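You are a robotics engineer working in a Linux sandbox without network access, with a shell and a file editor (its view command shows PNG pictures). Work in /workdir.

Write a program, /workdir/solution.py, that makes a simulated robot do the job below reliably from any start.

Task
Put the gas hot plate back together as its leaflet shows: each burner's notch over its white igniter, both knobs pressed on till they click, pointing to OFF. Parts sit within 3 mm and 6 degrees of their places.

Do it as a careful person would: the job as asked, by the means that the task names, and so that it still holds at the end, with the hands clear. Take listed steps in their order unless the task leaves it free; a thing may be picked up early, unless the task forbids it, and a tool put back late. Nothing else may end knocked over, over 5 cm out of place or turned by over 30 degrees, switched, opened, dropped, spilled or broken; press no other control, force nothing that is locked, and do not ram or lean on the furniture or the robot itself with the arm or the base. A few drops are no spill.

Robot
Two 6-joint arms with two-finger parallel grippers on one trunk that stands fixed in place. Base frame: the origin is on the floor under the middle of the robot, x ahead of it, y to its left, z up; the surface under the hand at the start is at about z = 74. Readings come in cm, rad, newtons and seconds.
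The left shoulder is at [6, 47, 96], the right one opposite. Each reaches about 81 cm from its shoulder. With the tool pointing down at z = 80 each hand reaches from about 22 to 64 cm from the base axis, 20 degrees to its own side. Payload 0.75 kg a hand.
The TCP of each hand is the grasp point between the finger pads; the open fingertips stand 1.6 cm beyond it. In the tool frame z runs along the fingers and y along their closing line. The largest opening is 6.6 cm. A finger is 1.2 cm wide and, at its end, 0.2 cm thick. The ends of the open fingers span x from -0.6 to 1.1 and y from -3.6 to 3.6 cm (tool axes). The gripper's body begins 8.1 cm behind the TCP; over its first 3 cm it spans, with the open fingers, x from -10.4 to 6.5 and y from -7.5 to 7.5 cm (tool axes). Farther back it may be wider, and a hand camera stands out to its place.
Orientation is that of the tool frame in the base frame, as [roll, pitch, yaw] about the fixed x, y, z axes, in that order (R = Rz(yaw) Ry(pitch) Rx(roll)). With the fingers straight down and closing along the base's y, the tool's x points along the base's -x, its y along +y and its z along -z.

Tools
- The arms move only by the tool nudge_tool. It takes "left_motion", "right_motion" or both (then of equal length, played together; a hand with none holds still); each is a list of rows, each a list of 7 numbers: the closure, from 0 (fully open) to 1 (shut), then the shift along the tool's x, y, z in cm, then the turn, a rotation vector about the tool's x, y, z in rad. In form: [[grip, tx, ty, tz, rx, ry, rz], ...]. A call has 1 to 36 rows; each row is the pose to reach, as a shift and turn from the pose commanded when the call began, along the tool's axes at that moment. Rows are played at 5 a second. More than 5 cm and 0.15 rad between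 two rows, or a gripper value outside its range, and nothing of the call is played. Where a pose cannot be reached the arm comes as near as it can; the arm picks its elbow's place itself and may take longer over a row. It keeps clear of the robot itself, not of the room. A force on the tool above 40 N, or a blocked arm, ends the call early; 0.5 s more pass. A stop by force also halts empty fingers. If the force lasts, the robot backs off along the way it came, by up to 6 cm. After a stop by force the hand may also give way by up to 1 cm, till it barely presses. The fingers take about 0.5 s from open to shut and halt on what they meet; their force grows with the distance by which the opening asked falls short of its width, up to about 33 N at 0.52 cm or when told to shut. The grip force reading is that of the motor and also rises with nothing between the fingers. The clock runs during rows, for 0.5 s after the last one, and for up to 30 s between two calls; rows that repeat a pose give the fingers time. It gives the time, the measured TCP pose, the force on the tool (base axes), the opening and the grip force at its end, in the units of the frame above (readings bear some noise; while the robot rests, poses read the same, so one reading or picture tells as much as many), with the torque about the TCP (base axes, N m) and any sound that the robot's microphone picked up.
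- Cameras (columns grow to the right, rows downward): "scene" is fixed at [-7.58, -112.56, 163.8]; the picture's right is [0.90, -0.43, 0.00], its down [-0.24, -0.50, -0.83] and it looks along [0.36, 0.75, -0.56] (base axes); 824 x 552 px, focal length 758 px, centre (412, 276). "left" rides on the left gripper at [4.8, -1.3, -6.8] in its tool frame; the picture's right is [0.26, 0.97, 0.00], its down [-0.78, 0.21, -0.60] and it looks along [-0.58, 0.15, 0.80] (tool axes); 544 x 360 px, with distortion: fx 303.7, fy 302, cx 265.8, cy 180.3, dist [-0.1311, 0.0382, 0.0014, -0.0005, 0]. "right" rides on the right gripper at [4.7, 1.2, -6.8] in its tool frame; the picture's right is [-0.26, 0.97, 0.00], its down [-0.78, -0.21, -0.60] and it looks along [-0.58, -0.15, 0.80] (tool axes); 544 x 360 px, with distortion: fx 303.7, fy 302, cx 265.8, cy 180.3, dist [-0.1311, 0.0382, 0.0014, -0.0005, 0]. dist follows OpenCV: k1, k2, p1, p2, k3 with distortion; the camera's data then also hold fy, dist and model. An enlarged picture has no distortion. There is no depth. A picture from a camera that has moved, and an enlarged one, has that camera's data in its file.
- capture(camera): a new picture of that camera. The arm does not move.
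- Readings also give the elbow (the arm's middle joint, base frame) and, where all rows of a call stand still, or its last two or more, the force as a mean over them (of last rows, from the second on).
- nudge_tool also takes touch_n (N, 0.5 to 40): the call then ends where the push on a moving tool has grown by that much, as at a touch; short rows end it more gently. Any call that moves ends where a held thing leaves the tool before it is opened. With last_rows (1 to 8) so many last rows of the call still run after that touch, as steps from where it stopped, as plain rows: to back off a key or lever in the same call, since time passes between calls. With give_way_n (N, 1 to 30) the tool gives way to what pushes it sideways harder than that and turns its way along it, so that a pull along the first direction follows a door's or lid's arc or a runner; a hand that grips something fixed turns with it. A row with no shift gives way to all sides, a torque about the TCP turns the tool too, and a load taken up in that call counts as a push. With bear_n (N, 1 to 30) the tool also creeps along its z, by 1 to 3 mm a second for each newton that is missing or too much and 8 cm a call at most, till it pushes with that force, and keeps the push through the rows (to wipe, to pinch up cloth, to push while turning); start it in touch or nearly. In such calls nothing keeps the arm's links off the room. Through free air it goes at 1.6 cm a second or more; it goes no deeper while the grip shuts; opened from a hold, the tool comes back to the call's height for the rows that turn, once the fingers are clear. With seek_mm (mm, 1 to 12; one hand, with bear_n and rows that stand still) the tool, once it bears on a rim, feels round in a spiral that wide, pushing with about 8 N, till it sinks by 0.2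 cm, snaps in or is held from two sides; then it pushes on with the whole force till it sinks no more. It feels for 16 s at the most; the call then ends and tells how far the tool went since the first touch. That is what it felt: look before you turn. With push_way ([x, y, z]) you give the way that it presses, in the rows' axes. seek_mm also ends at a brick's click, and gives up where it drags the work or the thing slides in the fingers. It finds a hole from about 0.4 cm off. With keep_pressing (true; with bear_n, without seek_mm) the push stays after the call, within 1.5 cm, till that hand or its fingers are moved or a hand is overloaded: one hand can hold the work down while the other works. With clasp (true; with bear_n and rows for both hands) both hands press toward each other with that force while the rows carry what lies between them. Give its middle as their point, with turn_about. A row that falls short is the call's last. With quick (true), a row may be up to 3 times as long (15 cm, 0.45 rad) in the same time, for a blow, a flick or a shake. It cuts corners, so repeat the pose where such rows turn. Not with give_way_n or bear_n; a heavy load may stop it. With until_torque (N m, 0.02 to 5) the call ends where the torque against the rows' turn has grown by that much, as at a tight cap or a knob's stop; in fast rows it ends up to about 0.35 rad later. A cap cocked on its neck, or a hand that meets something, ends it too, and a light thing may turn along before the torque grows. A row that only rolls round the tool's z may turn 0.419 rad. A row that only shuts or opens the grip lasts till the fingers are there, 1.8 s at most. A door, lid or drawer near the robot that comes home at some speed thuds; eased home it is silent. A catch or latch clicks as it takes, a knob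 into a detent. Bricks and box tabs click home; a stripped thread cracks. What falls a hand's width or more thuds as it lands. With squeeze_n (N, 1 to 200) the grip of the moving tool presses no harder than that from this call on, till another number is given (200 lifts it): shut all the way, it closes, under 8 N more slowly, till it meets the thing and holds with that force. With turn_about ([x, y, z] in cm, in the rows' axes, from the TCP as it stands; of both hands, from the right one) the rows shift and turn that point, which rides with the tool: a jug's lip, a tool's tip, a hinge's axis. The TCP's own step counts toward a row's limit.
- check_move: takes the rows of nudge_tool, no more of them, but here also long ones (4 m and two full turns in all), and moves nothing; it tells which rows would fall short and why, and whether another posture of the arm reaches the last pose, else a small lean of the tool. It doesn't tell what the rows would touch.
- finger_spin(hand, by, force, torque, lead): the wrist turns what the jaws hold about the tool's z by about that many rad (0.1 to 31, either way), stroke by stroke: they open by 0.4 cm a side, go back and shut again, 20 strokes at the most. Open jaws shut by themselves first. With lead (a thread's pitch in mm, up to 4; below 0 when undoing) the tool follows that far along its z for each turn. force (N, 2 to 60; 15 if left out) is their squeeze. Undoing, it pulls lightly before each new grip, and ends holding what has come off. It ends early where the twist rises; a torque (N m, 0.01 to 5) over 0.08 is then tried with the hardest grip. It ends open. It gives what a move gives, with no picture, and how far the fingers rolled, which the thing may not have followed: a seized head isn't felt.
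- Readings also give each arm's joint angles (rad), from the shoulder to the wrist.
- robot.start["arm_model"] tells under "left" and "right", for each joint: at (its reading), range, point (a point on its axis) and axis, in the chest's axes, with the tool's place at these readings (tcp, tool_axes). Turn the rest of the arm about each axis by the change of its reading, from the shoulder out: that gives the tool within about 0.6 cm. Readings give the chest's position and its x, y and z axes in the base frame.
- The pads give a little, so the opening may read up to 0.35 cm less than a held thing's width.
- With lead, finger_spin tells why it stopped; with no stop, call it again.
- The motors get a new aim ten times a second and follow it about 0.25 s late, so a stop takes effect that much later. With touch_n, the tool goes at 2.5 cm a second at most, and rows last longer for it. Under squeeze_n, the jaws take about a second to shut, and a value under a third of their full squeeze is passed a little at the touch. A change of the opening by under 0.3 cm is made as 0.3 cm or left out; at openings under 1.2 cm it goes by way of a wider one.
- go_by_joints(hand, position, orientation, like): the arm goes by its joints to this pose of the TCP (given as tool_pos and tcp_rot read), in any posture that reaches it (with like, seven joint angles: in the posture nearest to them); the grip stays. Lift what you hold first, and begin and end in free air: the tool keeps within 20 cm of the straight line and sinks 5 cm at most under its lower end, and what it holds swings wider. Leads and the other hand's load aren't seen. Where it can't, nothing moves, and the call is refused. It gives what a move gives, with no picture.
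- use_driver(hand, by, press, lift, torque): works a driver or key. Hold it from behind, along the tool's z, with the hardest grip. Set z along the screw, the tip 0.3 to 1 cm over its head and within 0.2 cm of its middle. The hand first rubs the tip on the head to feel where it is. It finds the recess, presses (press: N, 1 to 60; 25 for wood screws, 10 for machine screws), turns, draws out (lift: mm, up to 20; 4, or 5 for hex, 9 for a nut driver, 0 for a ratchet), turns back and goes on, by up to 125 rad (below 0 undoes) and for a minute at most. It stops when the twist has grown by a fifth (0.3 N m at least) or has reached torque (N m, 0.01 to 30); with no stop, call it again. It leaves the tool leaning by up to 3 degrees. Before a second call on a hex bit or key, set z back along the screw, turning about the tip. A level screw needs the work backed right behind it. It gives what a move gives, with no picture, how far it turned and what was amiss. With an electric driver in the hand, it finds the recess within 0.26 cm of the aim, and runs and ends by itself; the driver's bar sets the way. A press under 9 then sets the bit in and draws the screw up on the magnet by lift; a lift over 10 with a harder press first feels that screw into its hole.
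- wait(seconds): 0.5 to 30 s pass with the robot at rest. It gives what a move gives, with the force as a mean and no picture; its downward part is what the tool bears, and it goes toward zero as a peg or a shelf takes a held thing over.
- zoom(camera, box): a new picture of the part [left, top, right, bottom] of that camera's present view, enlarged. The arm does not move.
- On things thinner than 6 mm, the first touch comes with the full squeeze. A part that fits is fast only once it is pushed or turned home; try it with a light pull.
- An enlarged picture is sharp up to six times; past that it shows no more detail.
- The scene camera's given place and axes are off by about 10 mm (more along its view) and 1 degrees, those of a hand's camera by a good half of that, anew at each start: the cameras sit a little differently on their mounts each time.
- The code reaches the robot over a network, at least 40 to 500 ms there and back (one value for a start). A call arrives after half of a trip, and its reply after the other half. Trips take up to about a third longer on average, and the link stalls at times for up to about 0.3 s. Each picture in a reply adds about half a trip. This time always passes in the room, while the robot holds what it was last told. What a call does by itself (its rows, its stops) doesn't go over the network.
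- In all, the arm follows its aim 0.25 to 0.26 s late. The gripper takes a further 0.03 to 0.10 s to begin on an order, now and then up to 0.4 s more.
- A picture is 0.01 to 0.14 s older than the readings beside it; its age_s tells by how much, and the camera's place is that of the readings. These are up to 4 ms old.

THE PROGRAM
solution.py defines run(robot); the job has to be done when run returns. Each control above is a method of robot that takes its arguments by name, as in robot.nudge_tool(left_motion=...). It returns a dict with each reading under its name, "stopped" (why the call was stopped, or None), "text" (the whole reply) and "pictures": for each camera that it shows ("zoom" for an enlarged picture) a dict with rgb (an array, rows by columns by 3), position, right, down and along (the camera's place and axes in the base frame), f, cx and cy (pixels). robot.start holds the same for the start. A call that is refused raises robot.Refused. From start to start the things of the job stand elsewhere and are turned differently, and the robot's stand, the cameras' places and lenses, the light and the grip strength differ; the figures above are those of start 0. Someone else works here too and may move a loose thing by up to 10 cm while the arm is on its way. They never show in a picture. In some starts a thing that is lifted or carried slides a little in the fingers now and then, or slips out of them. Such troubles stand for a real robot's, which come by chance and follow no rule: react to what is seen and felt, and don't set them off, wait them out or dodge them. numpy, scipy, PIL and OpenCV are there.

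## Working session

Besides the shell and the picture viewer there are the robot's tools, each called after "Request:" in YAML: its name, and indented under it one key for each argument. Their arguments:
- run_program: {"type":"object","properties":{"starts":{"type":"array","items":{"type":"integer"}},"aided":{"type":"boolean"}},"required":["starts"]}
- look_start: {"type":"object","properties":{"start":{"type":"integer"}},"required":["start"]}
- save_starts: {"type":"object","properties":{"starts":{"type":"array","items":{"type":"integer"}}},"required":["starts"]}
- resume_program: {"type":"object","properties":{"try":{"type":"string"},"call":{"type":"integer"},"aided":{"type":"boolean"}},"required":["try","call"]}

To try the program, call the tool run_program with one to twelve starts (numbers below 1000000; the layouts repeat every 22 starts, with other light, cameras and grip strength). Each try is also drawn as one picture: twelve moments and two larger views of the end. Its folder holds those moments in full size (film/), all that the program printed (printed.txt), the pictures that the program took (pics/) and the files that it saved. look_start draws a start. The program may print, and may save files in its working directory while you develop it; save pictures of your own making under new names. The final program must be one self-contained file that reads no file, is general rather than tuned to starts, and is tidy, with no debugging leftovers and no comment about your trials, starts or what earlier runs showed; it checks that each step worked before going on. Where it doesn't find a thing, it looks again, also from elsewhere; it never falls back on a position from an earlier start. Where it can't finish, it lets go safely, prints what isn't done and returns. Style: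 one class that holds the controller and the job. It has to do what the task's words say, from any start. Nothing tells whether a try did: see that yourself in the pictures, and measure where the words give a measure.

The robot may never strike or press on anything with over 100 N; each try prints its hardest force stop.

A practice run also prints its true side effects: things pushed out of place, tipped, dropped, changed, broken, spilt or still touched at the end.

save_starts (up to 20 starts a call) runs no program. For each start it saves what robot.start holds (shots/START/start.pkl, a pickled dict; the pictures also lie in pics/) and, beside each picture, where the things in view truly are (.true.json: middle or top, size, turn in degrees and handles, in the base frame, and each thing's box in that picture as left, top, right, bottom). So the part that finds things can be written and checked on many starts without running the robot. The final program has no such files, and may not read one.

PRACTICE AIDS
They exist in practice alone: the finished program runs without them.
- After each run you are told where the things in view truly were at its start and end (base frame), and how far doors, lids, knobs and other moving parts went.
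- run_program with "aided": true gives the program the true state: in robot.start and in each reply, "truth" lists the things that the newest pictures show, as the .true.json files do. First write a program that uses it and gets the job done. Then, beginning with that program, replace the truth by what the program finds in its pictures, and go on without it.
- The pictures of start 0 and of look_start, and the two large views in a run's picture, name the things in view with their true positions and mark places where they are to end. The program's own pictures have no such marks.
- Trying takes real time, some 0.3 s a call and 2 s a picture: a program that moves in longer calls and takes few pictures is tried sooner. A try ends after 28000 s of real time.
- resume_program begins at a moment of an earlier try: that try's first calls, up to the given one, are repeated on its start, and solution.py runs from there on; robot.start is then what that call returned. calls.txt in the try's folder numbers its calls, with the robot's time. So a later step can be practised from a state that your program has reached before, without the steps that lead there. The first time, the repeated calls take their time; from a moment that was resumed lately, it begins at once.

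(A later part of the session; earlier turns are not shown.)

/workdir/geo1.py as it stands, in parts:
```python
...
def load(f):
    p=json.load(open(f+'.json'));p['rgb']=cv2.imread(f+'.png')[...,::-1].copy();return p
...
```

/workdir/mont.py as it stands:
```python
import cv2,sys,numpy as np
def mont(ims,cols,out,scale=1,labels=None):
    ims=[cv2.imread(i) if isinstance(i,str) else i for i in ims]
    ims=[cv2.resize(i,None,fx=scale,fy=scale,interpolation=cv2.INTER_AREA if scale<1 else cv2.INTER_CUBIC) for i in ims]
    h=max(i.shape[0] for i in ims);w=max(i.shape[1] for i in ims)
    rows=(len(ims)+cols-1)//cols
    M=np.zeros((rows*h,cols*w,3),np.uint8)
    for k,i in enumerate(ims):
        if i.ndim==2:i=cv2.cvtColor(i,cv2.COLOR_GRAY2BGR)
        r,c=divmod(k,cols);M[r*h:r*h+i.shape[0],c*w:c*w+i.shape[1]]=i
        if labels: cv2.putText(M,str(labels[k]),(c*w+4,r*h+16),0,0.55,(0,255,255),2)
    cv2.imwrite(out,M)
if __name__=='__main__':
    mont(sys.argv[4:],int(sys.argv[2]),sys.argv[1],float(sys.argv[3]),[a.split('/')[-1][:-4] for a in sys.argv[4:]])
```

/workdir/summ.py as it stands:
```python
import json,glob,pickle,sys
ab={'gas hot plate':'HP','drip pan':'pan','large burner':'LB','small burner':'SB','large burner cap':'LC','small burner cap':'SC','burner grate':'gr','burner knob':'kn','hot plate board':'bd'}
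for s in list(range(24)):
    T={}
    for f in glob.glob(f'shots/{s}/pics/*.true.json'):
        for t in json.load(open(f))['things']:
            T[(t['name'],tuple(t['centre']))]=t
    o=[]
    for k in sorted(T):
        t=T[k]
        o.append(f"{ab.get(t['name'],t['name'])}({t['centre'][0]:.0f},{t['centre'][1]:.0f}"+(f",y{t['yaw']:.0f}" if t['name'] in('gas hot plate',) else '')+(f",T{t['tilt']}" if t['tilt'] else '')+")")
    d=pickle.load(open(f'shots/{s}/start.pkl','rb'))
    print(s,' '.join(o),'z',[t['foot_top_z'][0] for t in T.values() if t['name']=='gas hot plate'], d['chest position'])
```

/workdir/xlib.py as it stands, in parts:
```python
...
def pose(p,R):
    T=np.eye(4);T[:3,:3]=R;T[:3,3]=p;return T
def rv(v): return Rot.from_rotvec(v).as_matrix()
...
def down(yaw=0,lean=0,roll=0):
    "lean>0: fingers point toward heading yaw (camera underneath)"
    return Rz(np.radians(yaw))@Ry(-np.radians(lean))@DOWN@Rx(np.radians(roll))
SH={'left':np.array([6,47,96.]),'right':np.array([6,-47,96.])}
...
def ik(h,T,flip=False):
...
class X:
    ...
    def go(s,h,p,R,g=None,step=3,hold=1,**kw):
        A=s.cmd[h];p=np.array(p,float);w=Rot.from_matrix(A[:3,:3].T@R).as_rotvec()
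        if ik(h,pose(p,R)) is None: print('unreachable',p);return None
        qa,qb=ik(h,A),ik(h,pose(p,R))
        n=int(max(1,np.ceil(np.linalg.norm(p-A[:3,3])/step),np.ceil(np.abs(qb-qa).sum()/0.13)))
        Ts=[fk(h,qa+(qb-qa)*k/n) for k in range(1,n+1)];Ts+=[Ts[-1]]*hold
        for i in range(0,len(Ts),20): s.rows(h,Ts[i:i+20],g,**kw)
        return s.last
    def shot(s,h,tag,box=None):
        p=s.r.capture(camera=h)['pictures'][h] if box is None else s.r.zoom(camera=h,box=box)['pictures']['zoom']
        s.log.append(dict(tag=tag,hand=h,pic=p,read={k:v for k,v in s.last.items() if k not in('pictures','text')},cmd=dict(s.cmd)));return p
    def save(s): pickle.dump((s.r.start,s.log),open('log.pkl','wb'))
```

View /workdir/start0/pics/000_scene.png

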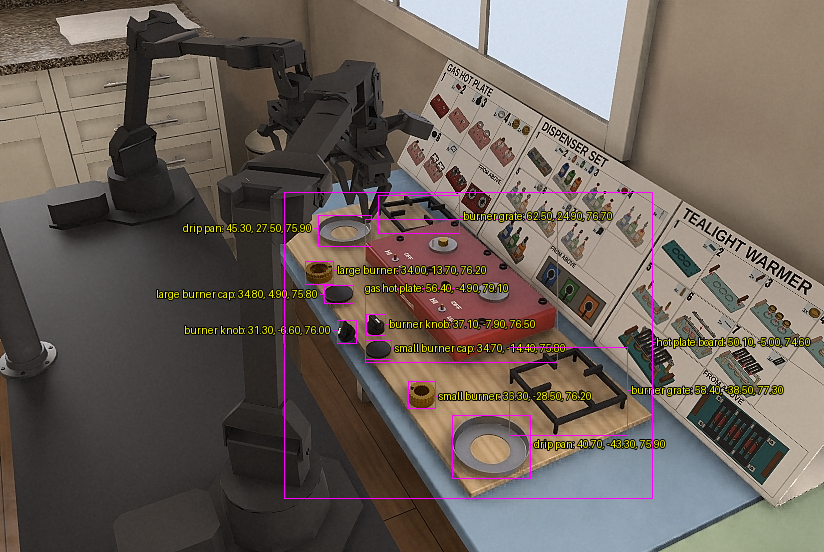

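```bash
cd /workdir; python summ.py; cat fing0.py; cat kin1.py; ls runs runs/*/pics | head -100
```

```text
0 gr(58,-38) gr(62,25,T5) kn(31,-7,T29) kn(37,-8) pan(41,-43) pan(45,28) HP(56,-5,y-89) bd(50,-5) LB(34,14) LC(35,5) SB(36,-28) SC(35,-14) z [75.2] [0.0, -0.02, 96.01]
1 gr(63,-47) gr(64,26) kn(40,-12) kn(47,-9) pan(42,-47) pan(47,25) HP(62,-11,y-91) bd(56,-11) LB(38,8,T24) LC(44,-0) SB(57,-35) SC(44,-22) z [75.2] [-0.0, 0.0, 96.0]
2 gr(53,-38,T5) gr(56,44,T5) kn(28,-8,T31) kn(30,-1) pan(34,-31) pan(36,37) HP(53,3,y-90) bd(47,3) LB(35,22) LC(34,9) SB(35,-16) SC(35,-8) z [75.2] [-0.01, 0.0, 96.0]
3 gr(66,32) gr(67,-29,T5) kn(36,-5,T35) kn(43,-5) pan(44,35) pan(46,-35) HP(61,-1,y-90) bd(55,-1) LB(38,18) LC(43,9) SB(40,-22) SC(40,-12) z [75.2] [-0.01, -0.02, 96.02]
4 gr(51,31) gr(56,-36) kn(27,2,T27) kn(28,-4,T35) pan(34,30) pan(38,-39) HP(53,-6,y-89) bd(47,-6) LB(34,13) LC(34,4) SB(32,-28) SC(29,-17) z [75.2] [0.01, -0.0, 96.01]
5 gr(55,35) gr(56,-39,T5) kn(33,4) kn(34,-4) pan(32,37) pan(33,-34) HP(53,1,y-89) bd(46,1) LB(34,19) LC(34,11) SB(32,-18) SC(31,-10) z [75.2] [0.01, -0.0, 96.0]
6 gr(66,-37) gr(68,30) kn(38,0,T28) kn(39,-9) pan(45,-35) pan(47,37) HP(63,-4,y-91) bd(57,-4) LB(52,21) LC(42,18) SB(39,-24) SC(44,-15) z [75.2] [-0.02, 0.0, 96.01]
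7 gr(52,40,T5) gr(57,-34) kn(27,10,T32) kn(31,-4) pan(36,36) pan(40,-31) HP(53,-2,y88) bd(46,1) LB(34,20) LC(34,11) SB(34,-18) SC(34,-10) z [75.2] [0.01, 0.01, 96.0]
8 gr(56,24) gr(57,-47,T5) kn(33,-13) kn(44,19) pan(35,-44) pan(38,31) HP(54,-7,y-90) bd(47,-7) LB(33,12) LC(36,3) SB(42,-34) SC(31,-27) z [75.2] [-0.0, -0.01, 95.99]
9 gr(54,-36) gr(54,35,T5) kn(27,17,T30) kn(27,-5,T30) pan(33,36) pan(38,-42) HP(52,-5,y-90) bd(46,-5) LB(59,21) LC(29,6) SB(34,-5) SC(28,-26,T39) soap dispenser leaflet(77,-2) z [75.2] [-0.0, 0.0, 96.0]
10 gr(62,40) gr(62,-37,T5) kn(32,-17,T28) kn(36,4) pan(36,-32) pan(36,41) HP(57,3,y-90) bd(50,3) LB(46,29) LC(36,11) SB(57,-22) SC(34,-4) z [75.2] [-0.01, 0.0, 96.01]
11 gr(58,29) gr(63,-34,T5) kn(31,3,T32) kn(32,-6,T32) pan(37,33) pan(41,-45) HP(56,-5,y-89) bd(50,-5) LB(35,13) LC(38,5) SB(37,-26) SC(41,-15) z [75.2] [-0.02, -0.0, 96.02]
12 gr(54,28) gr(57,-37) kn(32,-9) kn(49,15) pan(33,-44) pan(33,32) HP(53,-8,y-89) bd(46,-8) LB(34,13) LC(32,0) SB(30,-28) SC(35,-20) z [75.2] [-0.01, 0.01, 96.01]
13 gr(60,27,T5) gr(61,-48) kn(33,-19,T27) kn(43,-30) pan(39,-50) pan(42,23) HP(58,-12,y-88) bd(52,-12) LB(39,6) LC(36,-4) SB(37,-31) SC(40,-18) z [75.2] [-0.0, -0.01, 96.01]
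14 gr(60,-48) gr(60,23) kn(36,-12) kn(44,-42) pan(39,26) pan(40,-54) HP(58,-14,y-91) bd(51,-14) LB(35,7) LC(40,-4) SB(37,-37) SC(41,-23) z [75.2] [0.02, 0.01, 95.99]
15 gr(53,-43,T5) gr(60,38,T5) kn(31,3,T30) kn(41,-1) pan(35,-42) pan(37,29) HP(56,-3,y-91) bd(50,-3) LB(38,15) LC(38,7) SB(42,-31) SC(33,-11) z [75.2] [0.0, -0.01, 95.99]
16 gr(61,28) gr(61,-44,T4) kn(36,-16) kn(37,-2) pan(36,-44) pan(38,32) HP(56,-4,y-89) bd(50,-4) LB(38,14) LC(38,5) SB(56,-30) SC(38,-23) z [75.2] [0.0, 0.0, 95.99]
17 gr(58,-22) gr(59,49,T5) kn(31,13,T29) kn(33,4) pan(40,47) pan(42,-24) HP(56,9,y-91) bd(50,9) LB(36,29) LC(40,20) SB(33,-10) SC(38,-3) z [75.2] [-0.01, 0.01, 96.0]
18 gr(58,31) gr(58,-46) kn(50,18) kn(53,-32) pan(37,-38) pan(40,30) HP(56,-7,y-91) bd(50,-7) LB(34,11) LC(38,3) SB(33,-26) SC(39,-18) z [75.2] [0.01, -0.01, 96.0]
19 gr(51,44) gr(56,-32,T5) kn(27,0,T31) kn(52,31) pan(32,41) pan(37,-29) HP(52,8,y-90) bd(46,8) LB(35,28) LC(34,14) SB(28,-11) SC(34,1) z [75.2] [0.01, -0.0, 95.99]
20 gr(59,20) gr(59,-52) kn(35,-8) kn(55,-34) pan(38,-46) pan(44,21) HP(57,-11,y-90) bd(51,-11) LB(38,8) LC(39,-1) SB(33,-29,T30) SC(40,-18) z [75.2] [0.0, 0.02, 96.0]
21 gr(59,-24) gr(60,35) kn(36,8) kn(48,-18) pan(41,-30) pan(45,44) HP(58,6,y-92) bd(52,6) LB(35,31) LC(34,15) SB(39,-13) SC(38,-5) z [75.2] [0.02, -0.0, 96.0]
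22 gr(58,-38) gr(62,25,T5) kn(31,-7,T29) kn(37,-8) pan(41,-43) pan(45,28) HP(56,-5,y-89) bd(50,-5) LB(34,14) LC(35,5) SB(36,-28) SC(35,-14) z [75.2] [-0.0, 0.0, 96.0]
23 gr(63,-47) gr(64,26) kn(40,-12) kn(47,-9) pan(42,-47) pan(47,25) HP(62,-11,y-91) bd(56,-11) LB(38,8,T24) LC(44,-0) SB(57,-35) SC(44,-22) z [75.2] [0.01, 0.01, 96.0]
from vis0 import *
from scipy.optimize import least_squares
from mont import mont
np.set_printoptions(precision=3,suppress=True,linewidth=150)
MOUNT={'left':pose([4.77,-1.27,-6.83],rv([-0.544,-0.419,1.265])),'right':pose([4.77,1.27,-6.83],rv([-0.449,-0.582,1.760]))}
def fpts(g,w):
    a,b,zt,t,dx,dy,dxb,dw,dyb,zb=g;P=[];T=[];N=[];w=w/2+dw
    for s in(1,-1):
        Ai=np.array([a,s*w,zt]);Bi=np.array([b,s*w,zt+zb]);Ao=np.array([a,s*(w+t),zt]);c=np.array([0.2,s*(w+.3),0])
        for p,q,n in((Ai+(Bi-Ai)*.1,Ai+(Bi-Ai)*.9,10),(Ao+.1*np.array([dx,s*dy,-1]),Ao+2.5*np.array([dx,s*dy,-1]),16),(Bi+.1*np.array([dxb,s*dyb,-1]),Bi+3.5*np.array([dxb,s*dyb,-1]),16),(Ai+(Ao-Ai)*.35,Ai+(Ao-Ai)*.65,2)):
            P.append(np.linspace(p,q,n));T.append(np.tile(unit(q-p),(n,1)));N.append(np.tile(c,(n,1)))
    return np.vstack(P),np.vstack(T),np.vstack(N)
def fedges(g,w,M):
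    P,T,c=fpts(g,w);N=unit(np.cross(T,P-M[:3,3]));N*=np.sign(((P-c)*N).sum(1))[:,None]
    return NS(P=P,N=N,w=np.tile([.45,.35,.2],(len(P),1)))
if __name__=='__main__':
    st,L=pickle.load(open('runs/006_start0/log.pkl','rb'));pic=L[0]['pic']
    def res(x):
        a,b,zt,t,dx,dy,dxb=x[:7];M=inv(MOUNT['left']@twist(np.r_[x[7:10],0,0,0]));r=[]
        pr=lambda p:project(pic,tf(M,np.array(p,float)))*1.5
        for w,s,A,B in((6.59,-1,(244,127),(240,175)),(6.59,1,(554,208),(536,243)),(3.31,-1,(326,147),(322,181)),(3.31,1,(483,188),(467,228)),(1.01,1,(431,174),(417,215))):
            r+=[*(pr([a,s*w/2,zt])-A),*(pr([b,s*w/2,zt])-B)]
        for k,(w,s,U) in enumerate(((6.59,-1,(0,145)),(3.31,-1,(30,193)),(2.02,-1,(97,208)),(1.01,1,(675,338)),(3.31,1,(745,355)))):
            l=x[10+k];r+=[*(pr([a+dx*l,s*(w/2+t+dy*l),zt-l])-U)]
        for k,(w,s,U) in enumerate(((6.59,-1,(48,540)),(6.59,1,(598,540)),(3.31,-1,(183,540)),(3.31,1,(496,540)))):
            l=x[15+k];r+=[*(pr([b+dxb*l,s*w/2,zt-l])-U)]
        return np.r_[r,x[7:10]/.3,(t-.2)*30,(zt-1.6)*30]
    s=least_squares(res,[.8,-.4,1.6,.2,.2,.5,-.1,0,0,0]+[3]*9)
    g=np.array([0.841,-0.176,1.602,0.147,0.247,0.293,-0.168,0.042,0,0])
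    # automatic
    obs=[]
    for r in (0,4,5):
        st,L=pickle.load(open(f'runs/006_start{r}/log.pkl','rb'))
        for h in('left','right'):
            obs.append((h,[(l['pic'],l['read'][h+'_grip_width']) for l in L if l['hand']==h and l['tag'][0]=='g' and l['tag']!='gz' and l['read'][h+'_grip_width']>1.5]))
    for r in range(40):
        d=pickle.load(open(f'shots/{r}/start.pkl','rb'))
        for h in('left','right'): obs.append((h,[(d['pictures'][h],6.59)]))
    Ms=[];Cs=[]
    for h,ps in obs:
        pic,w=ps[0];img=pic['rgb'].astype(np.float32);im=cv2.GaussianBlur(np.log(img@np.float32([.45,.35,.2])+10),(0,0),2);gx,gy=cv2.Sobel(im,-1,1,0)/8,cv2.Sobel(im,-1,0,1)/8
        e=fedges(g,w,MOUNT[h]);uv,n=image_normals(pic,inv(MOUNT[h]),e)
        D=np.mgrid[-1.2:1.21:.08,-1.2:1.21:.08,-1.6:1.61:.15].reshape(3,-1).T
        U=project(pic,tf(inv(MOUNT[h]),e.P)[None]-D[:,None]).astype(np.float32)
        S=np.clip(cv2.remap(gx,U[...,0],U[...,1],1)*n[:,0]+cv2.remap(gy,U[...,0],U[...,1],1)*n[:,1],-0.02,.06).sum(1)
        Ms.append(MOUNT[h]@twist(np.r_[D[S.argmax()],0,0,0]))
    for reach in(8,6,4,4,3,2,2):
        A=[];out=[];H=np.zeros((10,10));bb=np.zeros(10);keep=[]
        for k,(h,ps) in enumerate(obs):
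            Js=[];ds=[];ws=[];Jg=[]
            for pic,w in ps:
                T=inv(Ms[k]);e=fedges(g,w,Ms[k]);uv,n=image_normals(pic,T,e);d,stg=search(pic['rgb'].astype(np.float32),uv,n,e.w,reach)
                ins=(uv>4).all(1)&(uv<[540,356]).all(1)
                Js.append(jac(pic,T,e.P,n));ds.append(d);ws.append(ins*np.minimum(stg/15,1)/(1+(d/(reach*.3))**2)**2)
                Jg.append(np.stack([((project(pic,tf(T,fpts(g+1e-4*np.eye(10)[j],w)[0]))-uv)*n).sum(1)/1e-4 for j in range(10)],1))
            J,d,w,Jg=np.vstack(Js),np.concatenate(ds),np.concatenate(ws)*4,np.vstack(Jg)
            x0=untwist(Ms[k]@inv(MOUNT[h]));I=np.diag([1/.4**2]*3+[1/.01**2]*3)
            Aa=inv((J.T*w)@J+I);B=(J.T*w)@Jg;ba=(J.T*w)@d+I@x0
            H+=(Jg.T*w)@Jg-B.T@Aa@B;bb+=(Jg.T*w)@d-B.T@Aa@ba;keep.append((Aa,B,ba));out.append((np.abs(d[w>0])<.7).sum()/len(d))
        dg=np.linalg.solve(H+np.eye(10),bb);g=g+dg
        for k,(Aa,B,ba) in enumerate(keep): Ms[k]=inv(inv(Ms[k])@twist(Aa@(ba-B@dg)))
        print(g,np.round(np.percentile(out,[0,10,50]),2))
    E=np.array([np.r_[M[:3,3]-MOUNT[h][:3,3],np.degrees(untwist(inv(MOUNT[h])@M)[3:])] for M,(h,_) in zip(Ms,obs)])
    print(E[:6],E[6:8],E[14:18]);print(E[6::2].mean(0),E[7::2].mean(0),E[6:].std(0),np.abs(E).max(0),out[:6])
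    pickle.dump((g,Ms),open('v/fing.pkl','wb'))
    mont([draw(obs[k][1][j][0],inv(Ms[k]),fedges(g,obs[k][1][j][1],Ms[k])) for k,j in((0,3),(3,0))],1,'v/a.png')
from models import *
from scipy.optimize import least_squares
np.set_printoptions(precision=2,suppress=True,linewidth=170)
G,V=pickle.load(open('v/V3.pkl','rb'))
def frames(h,q):
    s=SG[h];R0=Rz(s*q[0]);R1=R0@Ry(q[1]);p1=SH[h];p2=p1+R1@[6,0,30];R2=R1@Ry(q[2]);p3=p2+R2@[0,0,30];R3=R2@Rz(s*q[3]);R4=R3@Ry(q[4]);R5=R4@Rz(s*q[5])
    return [p1,p1,p2,p3,p3,p3],[s*R0[:,2],R1[:,1],R2[:,1],s*R3[:,2],R4[:,1],s*R5[:,2]],pose(p3+20*R5[:,2],R5)
def grav(h,q):
    P,A,T=frames(h,q);ms=[(0.8,P[1]*.4+P[2]*.6,1),(0.8,P[2]*.35+P[3]*.65,2),(0.8,tf(T,np.array([-1.5,0,-12.])),5)]
    return np.array([sum(m*9.81*A[j]@np.cross(c-P[j],[0,0,-1])/100 for m,c,k in ms if j<=k) for j in range(6)])
if __name__=='__main__':
  for mode in range(5):
    print('mode',mode)
    for r in (0,4,5):
        vs=[v for v in V if v.r==r]
        def res(x,show=False):
            W=vs[0].W@twist(np.r_[x[:3],0,0,x[3]]);out=[]
            for v in vs:
                y=x[4:].reshape(2,-1)[int(v.h=='right')];q=joints(v.l['read'],v.h);qr=ik(v.h,readT(v.l['read'],v.h));q=q if qr is None or mode==4 else qr
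                qc=ik(v.h,v.l['cmd'][v.h]);dq=y[:6].copy()
                if mode>=1: dq+=y[6:12]*grav(v.h,q)
                if mode>=2: dq+=y[12:18]*np.tanh((qc-q)/.004)
                T=fk(v.h,q+dq)
                if mode>=3: T=T@twist(y[18:24])
                out.append(untwist(inv(T)@W@inv(v.f.T)@inv(v.M)))
            out=np.array(out)
            if show: print(r,'rms mm',10*out[:,:3].std(0),'deg',np.degrees(out[:,3:].std(0)),'W',x[:4]);[print('    ',np.degrees(y[:18]),y[18:21],np.degrees(y[21:])) for y in x[4:].reshape(2,-1) if mode in(1,3)]
            return np.r_[(out/[.05,.05,.05,.003,.003,.003]).ravel(),x[:4]/[.05,.05,1,.005],x[4:]/np.tile([.05]*6+[.02]*6+[.01]*6+[.2]*3+[.01]*3,2)]
        x=np.zeros(52)
        for it in range(3):
            r0=res(x)
            if it<2: J=np.array([(res(x+1e-5*e)-r0)/1e-5 for e in np.eye(52)]).T
            w=1/(1+(r0/3)**2) if it else 1+0*r0
            x=x-np.linalg.solve((J.T*w)@J,(J.T*w)@r0)
        res(x,True)
runs:
003_start1
004_start0
005_start0
006_start0
006_start4
006_start5
007_start0
007_start5
008_start5

runs/003_start1/pics:
000_left.json
000_left.png
000_right.json
000_right.png
000_scene.json
000_scene.png
001_zoom.json
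001_zoom.png
002_zoom.json
002_zoom.png
003_zoom.json
003_zoom.png
004_zoom.json
004_zoom.png
005_zoom.json
005_zoom.png
006_zoom.json
006_zoom.png
007_zoom.json
007_zoom.png
008_zoom.json
008_zoom.png
009_zoom.json
009_zoom.png
010_zoom.json
010_zoom.png
011_zoom.json
011_zoom.png
012_zoom.json
012_zoom.png
013_zoom.json
013_zoom.png
015_zoom.json
015_zoom.png

runs/004_start0/pics:
000_left.json
000_left.png
000_right.json
000_right.png
000_scene.json
000_scene.png
046_left.json
046_left.png
047_zoom.json
047_zoom.png
048_zoom.json
048_zoom.png

runs/005_start0/pics:
000_left.json
000_left.png
000_right.json
000_right.png
000_scene.json
000_scene.png
005_left.json
005_left.png
007_left.json
007_left.png
009_left.json
009_left.png
012_left.json
012_left.png
014_left.json
014_left.png
015_zoom.json
015_zoom.png
017_left.json
017_left.png
019_left.json
019_left.png
022_left.json
022_left.png
024_left.json
024_left.png
026_left.json
026_left.png
029_left.json
029_left.png
031_left.json
031_left.png
033_left.json
033_left.png
035_left.json
035_left.png
038_left.json
038_left.png
```

```bash
cd /workdir; python - <<'E'
import pickle
d=pickle.load(open('shots/0/start.pkl','rb'))
print(d.keys())
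import json
t=json.load(open('shots/0/pics/000_scene.true.json'))
print(json.dumps(t)[:2500])
E
cat > xlook.py <<'E'
MOUNT={'left':pose([4.77,-1.27,-6.83],rv([-0.544,-0.419,1.265])),'right':pose([4.77,1.27,-6.83],rv([-0.449,-0.582,1.760]))}
def aim(h,p,yaw,lean,dist):
    R=down(yaw,lean);M=MOUNT[h]
    return pose(np.array(p)-R@(M[:3,3]+dist*M[:3,2]),R)
E
cat > e1.py <<'E'
def run(robot):
    x=X(robot);tr=robot.start['truth']
    print([(t['name'],t['centre']) for t in tr])
    for h in('left','right'):
        o='right' if h=='left' else 'left'
        x.go(o,[25,45 if o=='left' else -45,108],down())
        for k,t in enumerate(tr):
            n=t['name'];c=np.array(t['centre'])
            if 'leaflet' in n or 'plate' in n: continue
            if (c[1]>-7)!=(h=='left') and 'knob' not in n: continue
            big='grate' in n or 'pan' in n
            az=np.degrees(np.arctan2(c[1]-SH[h][1],c[0]-6))
            for dy,lean in((0,0),(0,25),(60,10),(-60,10),(120,0),(-120,0),(150,-33),(-150,-33),(90,-25),(-90,-25),(0,-25)):
                T=aim(h,c,az+dy,lean,26 if big else 21)
                if ik(h,T) is None or T[2,3]<85.5 or T[0,3]<24 or T[0,3]>62: continue
                x.go(h,T[:3,3]*[1,1,0]+[0,0,T[2,3]],T[:3,:3])
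                x.shot(h,(n,k,'f',t))
                s=1.5 if big else 3.0
                x.shot(h,(n,k,'z',t),[266-272/s,180-180/s,266+272/s,180+180/s])
            x.go(h,x.cmd[h][:3,3]+[0,0,3],x.cmd[h][:3,:3])
    x.save()
E
cat xlib.py xlook.py e1.py > solution.py
```

```text
dict_keys(['stopped', 'text', 'time', 'left_tool_pos', 'left_tcp_rot', 'left_ft_force', 'left_torque', 'left_grip_width', 'left_grasp_force', 'left_joint angles', 'left_elbow', 'right_tool_pos', 'right_tcp_rot', 'right_ft_force', 'right_torque', 'right_grip_width', 'right_grasp_force', 'right_joint angles', 'right_elbow', 'chest position', 'chest axes', 'pictures', 'arm_model'])
{"time_s": 0.0, "things": [{"name": "gas hot plate", "centre": [56.4, -4.9, 79.1], "size": [38.0, 23.6, 7.9], "yaw": -89.0, "tilt": 0, "foot_top_z": [75.2, 83.1], "box": [365, 219, 557, 362]}, {"name": "drip pan", "centre": [45.3, 27.5, 75.9], "size": [12.1, 11.8, 1.5], "yaw": 78.0, "tilt": 0, "foot_top_z": [75.2, 76.7], "box": [318, 215, 371, 246]}, {"name": "large burner", "centre": [34.0, 13.7, 76.2], "size": [5.5, 5.6, 2.0], "yaw": 78.0, "tilt": 0, "foot_top_z": [75.2, 77.2], "box": [305, 261, 333, 284]}, {"name": "large burner cap", "centre": [34.8, 4.9, 75.8], "size": [5.8, 5.8, 1.2], "yaw": 161.0, "tilt": 0, "foot_top_z": [75.2, 76.4], "box": [324, 285, 353, 303]}, {"name": "burner grate", "centre": [62.5, 24.9, 76.7], "size": [14.0, 14.0, 4.2], "yaw": 180.0, "tilt": 5, "foot_top_z": [74.0, 79.4], "box": [378, 195, 459, 233]}, {"name": "drip pan", "centre": [40.7, -43.3, 75.9], "size": [12.1, 11.8, 1.5], "yaw": 106.0, "tilt": 0, "foot_top_z": [75.2, 76.7], "box": [452, 415, 530, 478]}, {"name": "small burner", "centre": [36.3, -28.5, 76.2], "size": [4.3, 4.4, 2.0], "yaw": -135.0, "tilt": 0, "foot_top_z": [75.2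, 77.2], "box": [408, 381, 435, 408]}, {"name": "small burner cap", "centre": [34.7, -14.4, 75.8], "size": [4.6, 4.6, 1.2], "yaw": 96.0, "tilt": 0, "foot_top_z": [75.2, 76.4], "box": [365, 340, 391, 359]}, {"name": "burner grate", "centre": [58.4, -38.5, 77.3], "size": [14.0, 14.0, 4.2], "yaw": 89.0, "tilt": 0, "foot_top_z": [75.2, 79.4], "box": [509, 347, 627, 435]}, {"name": "burner knob", "centre": [37.1, -7.9, 76.5], "size": [3.4, 3.4, 2.7], "yaw": -175.0, "tilt": 0, "foot_top_z": [75.2, 77.9], "box": [366, 314, 385, 335]}, {"name": "burner knob", "centre": [31.3, -6.6, 76.0], "size": [3.4, 3.4, 2.7], "yaw": 134.0, "tilt": 29, "foot_top_z": [73.7, 78.3], "box": [337, 320, 356, 343]}, {"name": "hot plate board", "centre": [50.1, -5.0, 74.6], "size": [88.0, 35.0, 1.2], "yaw": -89.0, "tilt": 0, "foot_top_z": [74.0, 75.2], "box": [284, 192, 652, 498]}]}
```

Request:
run_program:
  starts: [0]
  aided: true

```text
start 0: the program ran to its end; ended at 778 s after 392 calls; force stops 0; side effects: none; picture: runs/009_start0/film.png
truly, at the start (base frame, cm): gas hot plate middle [56.4, -4.9, 79.1], turned -89.0 degrees; drip pan middle [45.3, 27.5, 75.9], turned 78.0 degrees; large burner middle [34.0, 13.7, 76.2], turned 78.0 degrees; large burner cap middle [34.8, 4.9, 75.8], turned 161.0 degrees; burner grate middle [62.5, 24.9, 76.7], turned 180.0 degrees; drip pan middle [40.7, -43.3, 75.9], turned 106.0 degrees; small burner middle [36.3, -28.5, 76.2], turned -135.0 degrees; small burner cap middle [34.7, -14.4, 75.8], turned 96.0 degrees; burner grate middle [58.4, -38.5, 77.3], turned 89.0 degrees; burner knob middle [37.1, -7.9, 76.5], turned -175.0 degrees; burner knob middle [31.3, -6.6, 76.0], turned 134.0 degrees; hot plate board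 middle [50.1, -5.0, 74.6], turned -89.0 degrees
truly, at the end (base frame, cm): gas hot plate middle [56.4, -4.9, 79.1], turned -89.0 degrees; drip pan middle [45.3, 27.5, 75.9], turned 78.0 degrees; large burner middle [34.0, 13.7, 76.2], turned 78.0 degrees; large burner cap middle [34.8, 4.9, 75.8], turned 161.0 degrees; burner grate middle [62.5, 24.9, 76.7], turned 180.0 degrees; drip pan middle [40.7, -43.3, 75.9], turned 106.0 degrees; small burner middle [36.3, -28.5, 76.2], turned -135.0 degrees; small burner cap middle [34.7, -14.4, 75.8], turned 96.0 degrees; burner grate middle [58.4, -38.5, 77.3], turned 89.0 degrees; burner knob middle [37.1, -7.9, 76.5], turned -175.0 degrees; burner knob middle [31.3, -6.6, 76.0], turned 134.0 degrees; hot plate board middle [50.1, -5.0, 74.6], turned -89.0 degrees
[('gas hot plate', [56.4, -4.9, 79.1]), ('drip pan', [45.3, 27.5, 75.9]), ('large burner', [34.0, 13.7, 76.2]), ('large burner cap', [34.8, 4.9, 75.8]), ('burner grate', [62.5, 24.9, 76.7]), ('drip pan', [40.7, -43.3, 75.9]), ('small burner', [36.3, -28.5, 76.2]), ('small burner cap', [34.7, -14.4, 75.8]), ('burner grate', [58.4, -38.5, 77.3]), ('burner knob', [37.1, -7.9, 76.5]), ('burner knob', [31.3, -6.6, 76.0]), ('hot plate board', [50.1, -5.0, 74.6])]
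unreachable [61.21341307 29.00038824 96.74065713]
```

```bash
cd /workdir; cat mont.py; python - <<'E'
import pickle,cv2,numpy as np
from mont import mont
st,L=pickle.load(open('runs/009_start0/log.pkl','rb'))
from collections import Counter
print(Counter((l['tag'][:3],l['hand']) for l in L if l['tag'][2]=='z'))
def im(l): return (255*(l['pic']['rgb'][::-1,::-1,::-1]/255.)**0.7).astype(np.uint8)
for k,name in((2,'lb'),(9,'kn'),(3,'lc'),(1,'pan'),(8,'gr'),(6,'sb')):
    s=[l for l in L if l['tag'][1]==k and l['tag'][2]=='z']
    mont([im(l) for l in s[:6]],3,f'v/p_{name}.png')
E
```

```text
import cv2,sys,numpy as np
def mont(ims,cols,out,scale=1,labels=None):
    ims=[cv2.imread(i) if isinstance(i,str) else i for i in ims]
    ims=[cv2.resize(i,None,fx=scale,fy=scale,interpolation=cv2.INTER_AREA if scale<1 else cv2.INTER_CUBIC) for i in ims]
    h=max(i.shape[0] for i in ims);w=max(i.shape[1] for i in ims)
    rows=(len(ims)+cols-1)//cols
    M=np.zeros((rows*h,cols*w,3),np.uint8)
    for k,i in enumerate(ims):
        if i.ndim==2:i=cv2.cvtColor(i,cv2.COLOR_GRAY2BGR)
        r,c=divmod(k,cols);M[r*h:r*h+i.shape[0],c*w:c*w+i.shape[1]]=i
        if labels: cv2.putText(M,str(labels[k]),(c*w+4,r*h+16),0,0.55,(0,255,255),2)
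    cv2.imwrite(out,M)
if __name__=='__main__':
    mont(sys.argv[4:],int(sys.argv[2]),sys.argv[1],float(sys.argv[3]),[a.split('/')[-1][:-4] for a in sys.argv[4:]])
Counter({(('drip pan', 1, 'z'), 'left'): 10, (('drip pan', 5, 'z'), 'right'): 10, (('large burner', 2, 'z'), 'left'): 8, (('large burner cap', 3, 'z'), 'left'): 8, (('small burner', 6, 'z'), 'right'): 8, (('small burner cap', 7, 'z'), 'right'): 8, (('burner grate', 8, 'z'), 'right'): 8, (('burner knob', 9, 'z'), 'right'): 8, (('burner knob', 10, 'z'), 'right'): 8, (('burner grate', 4, 'z'), 'left'): 4, (('burner knob', 10, 'z'), 'left'): 4, (('burner knob', 9, 'z'), 'left'): 3})
```

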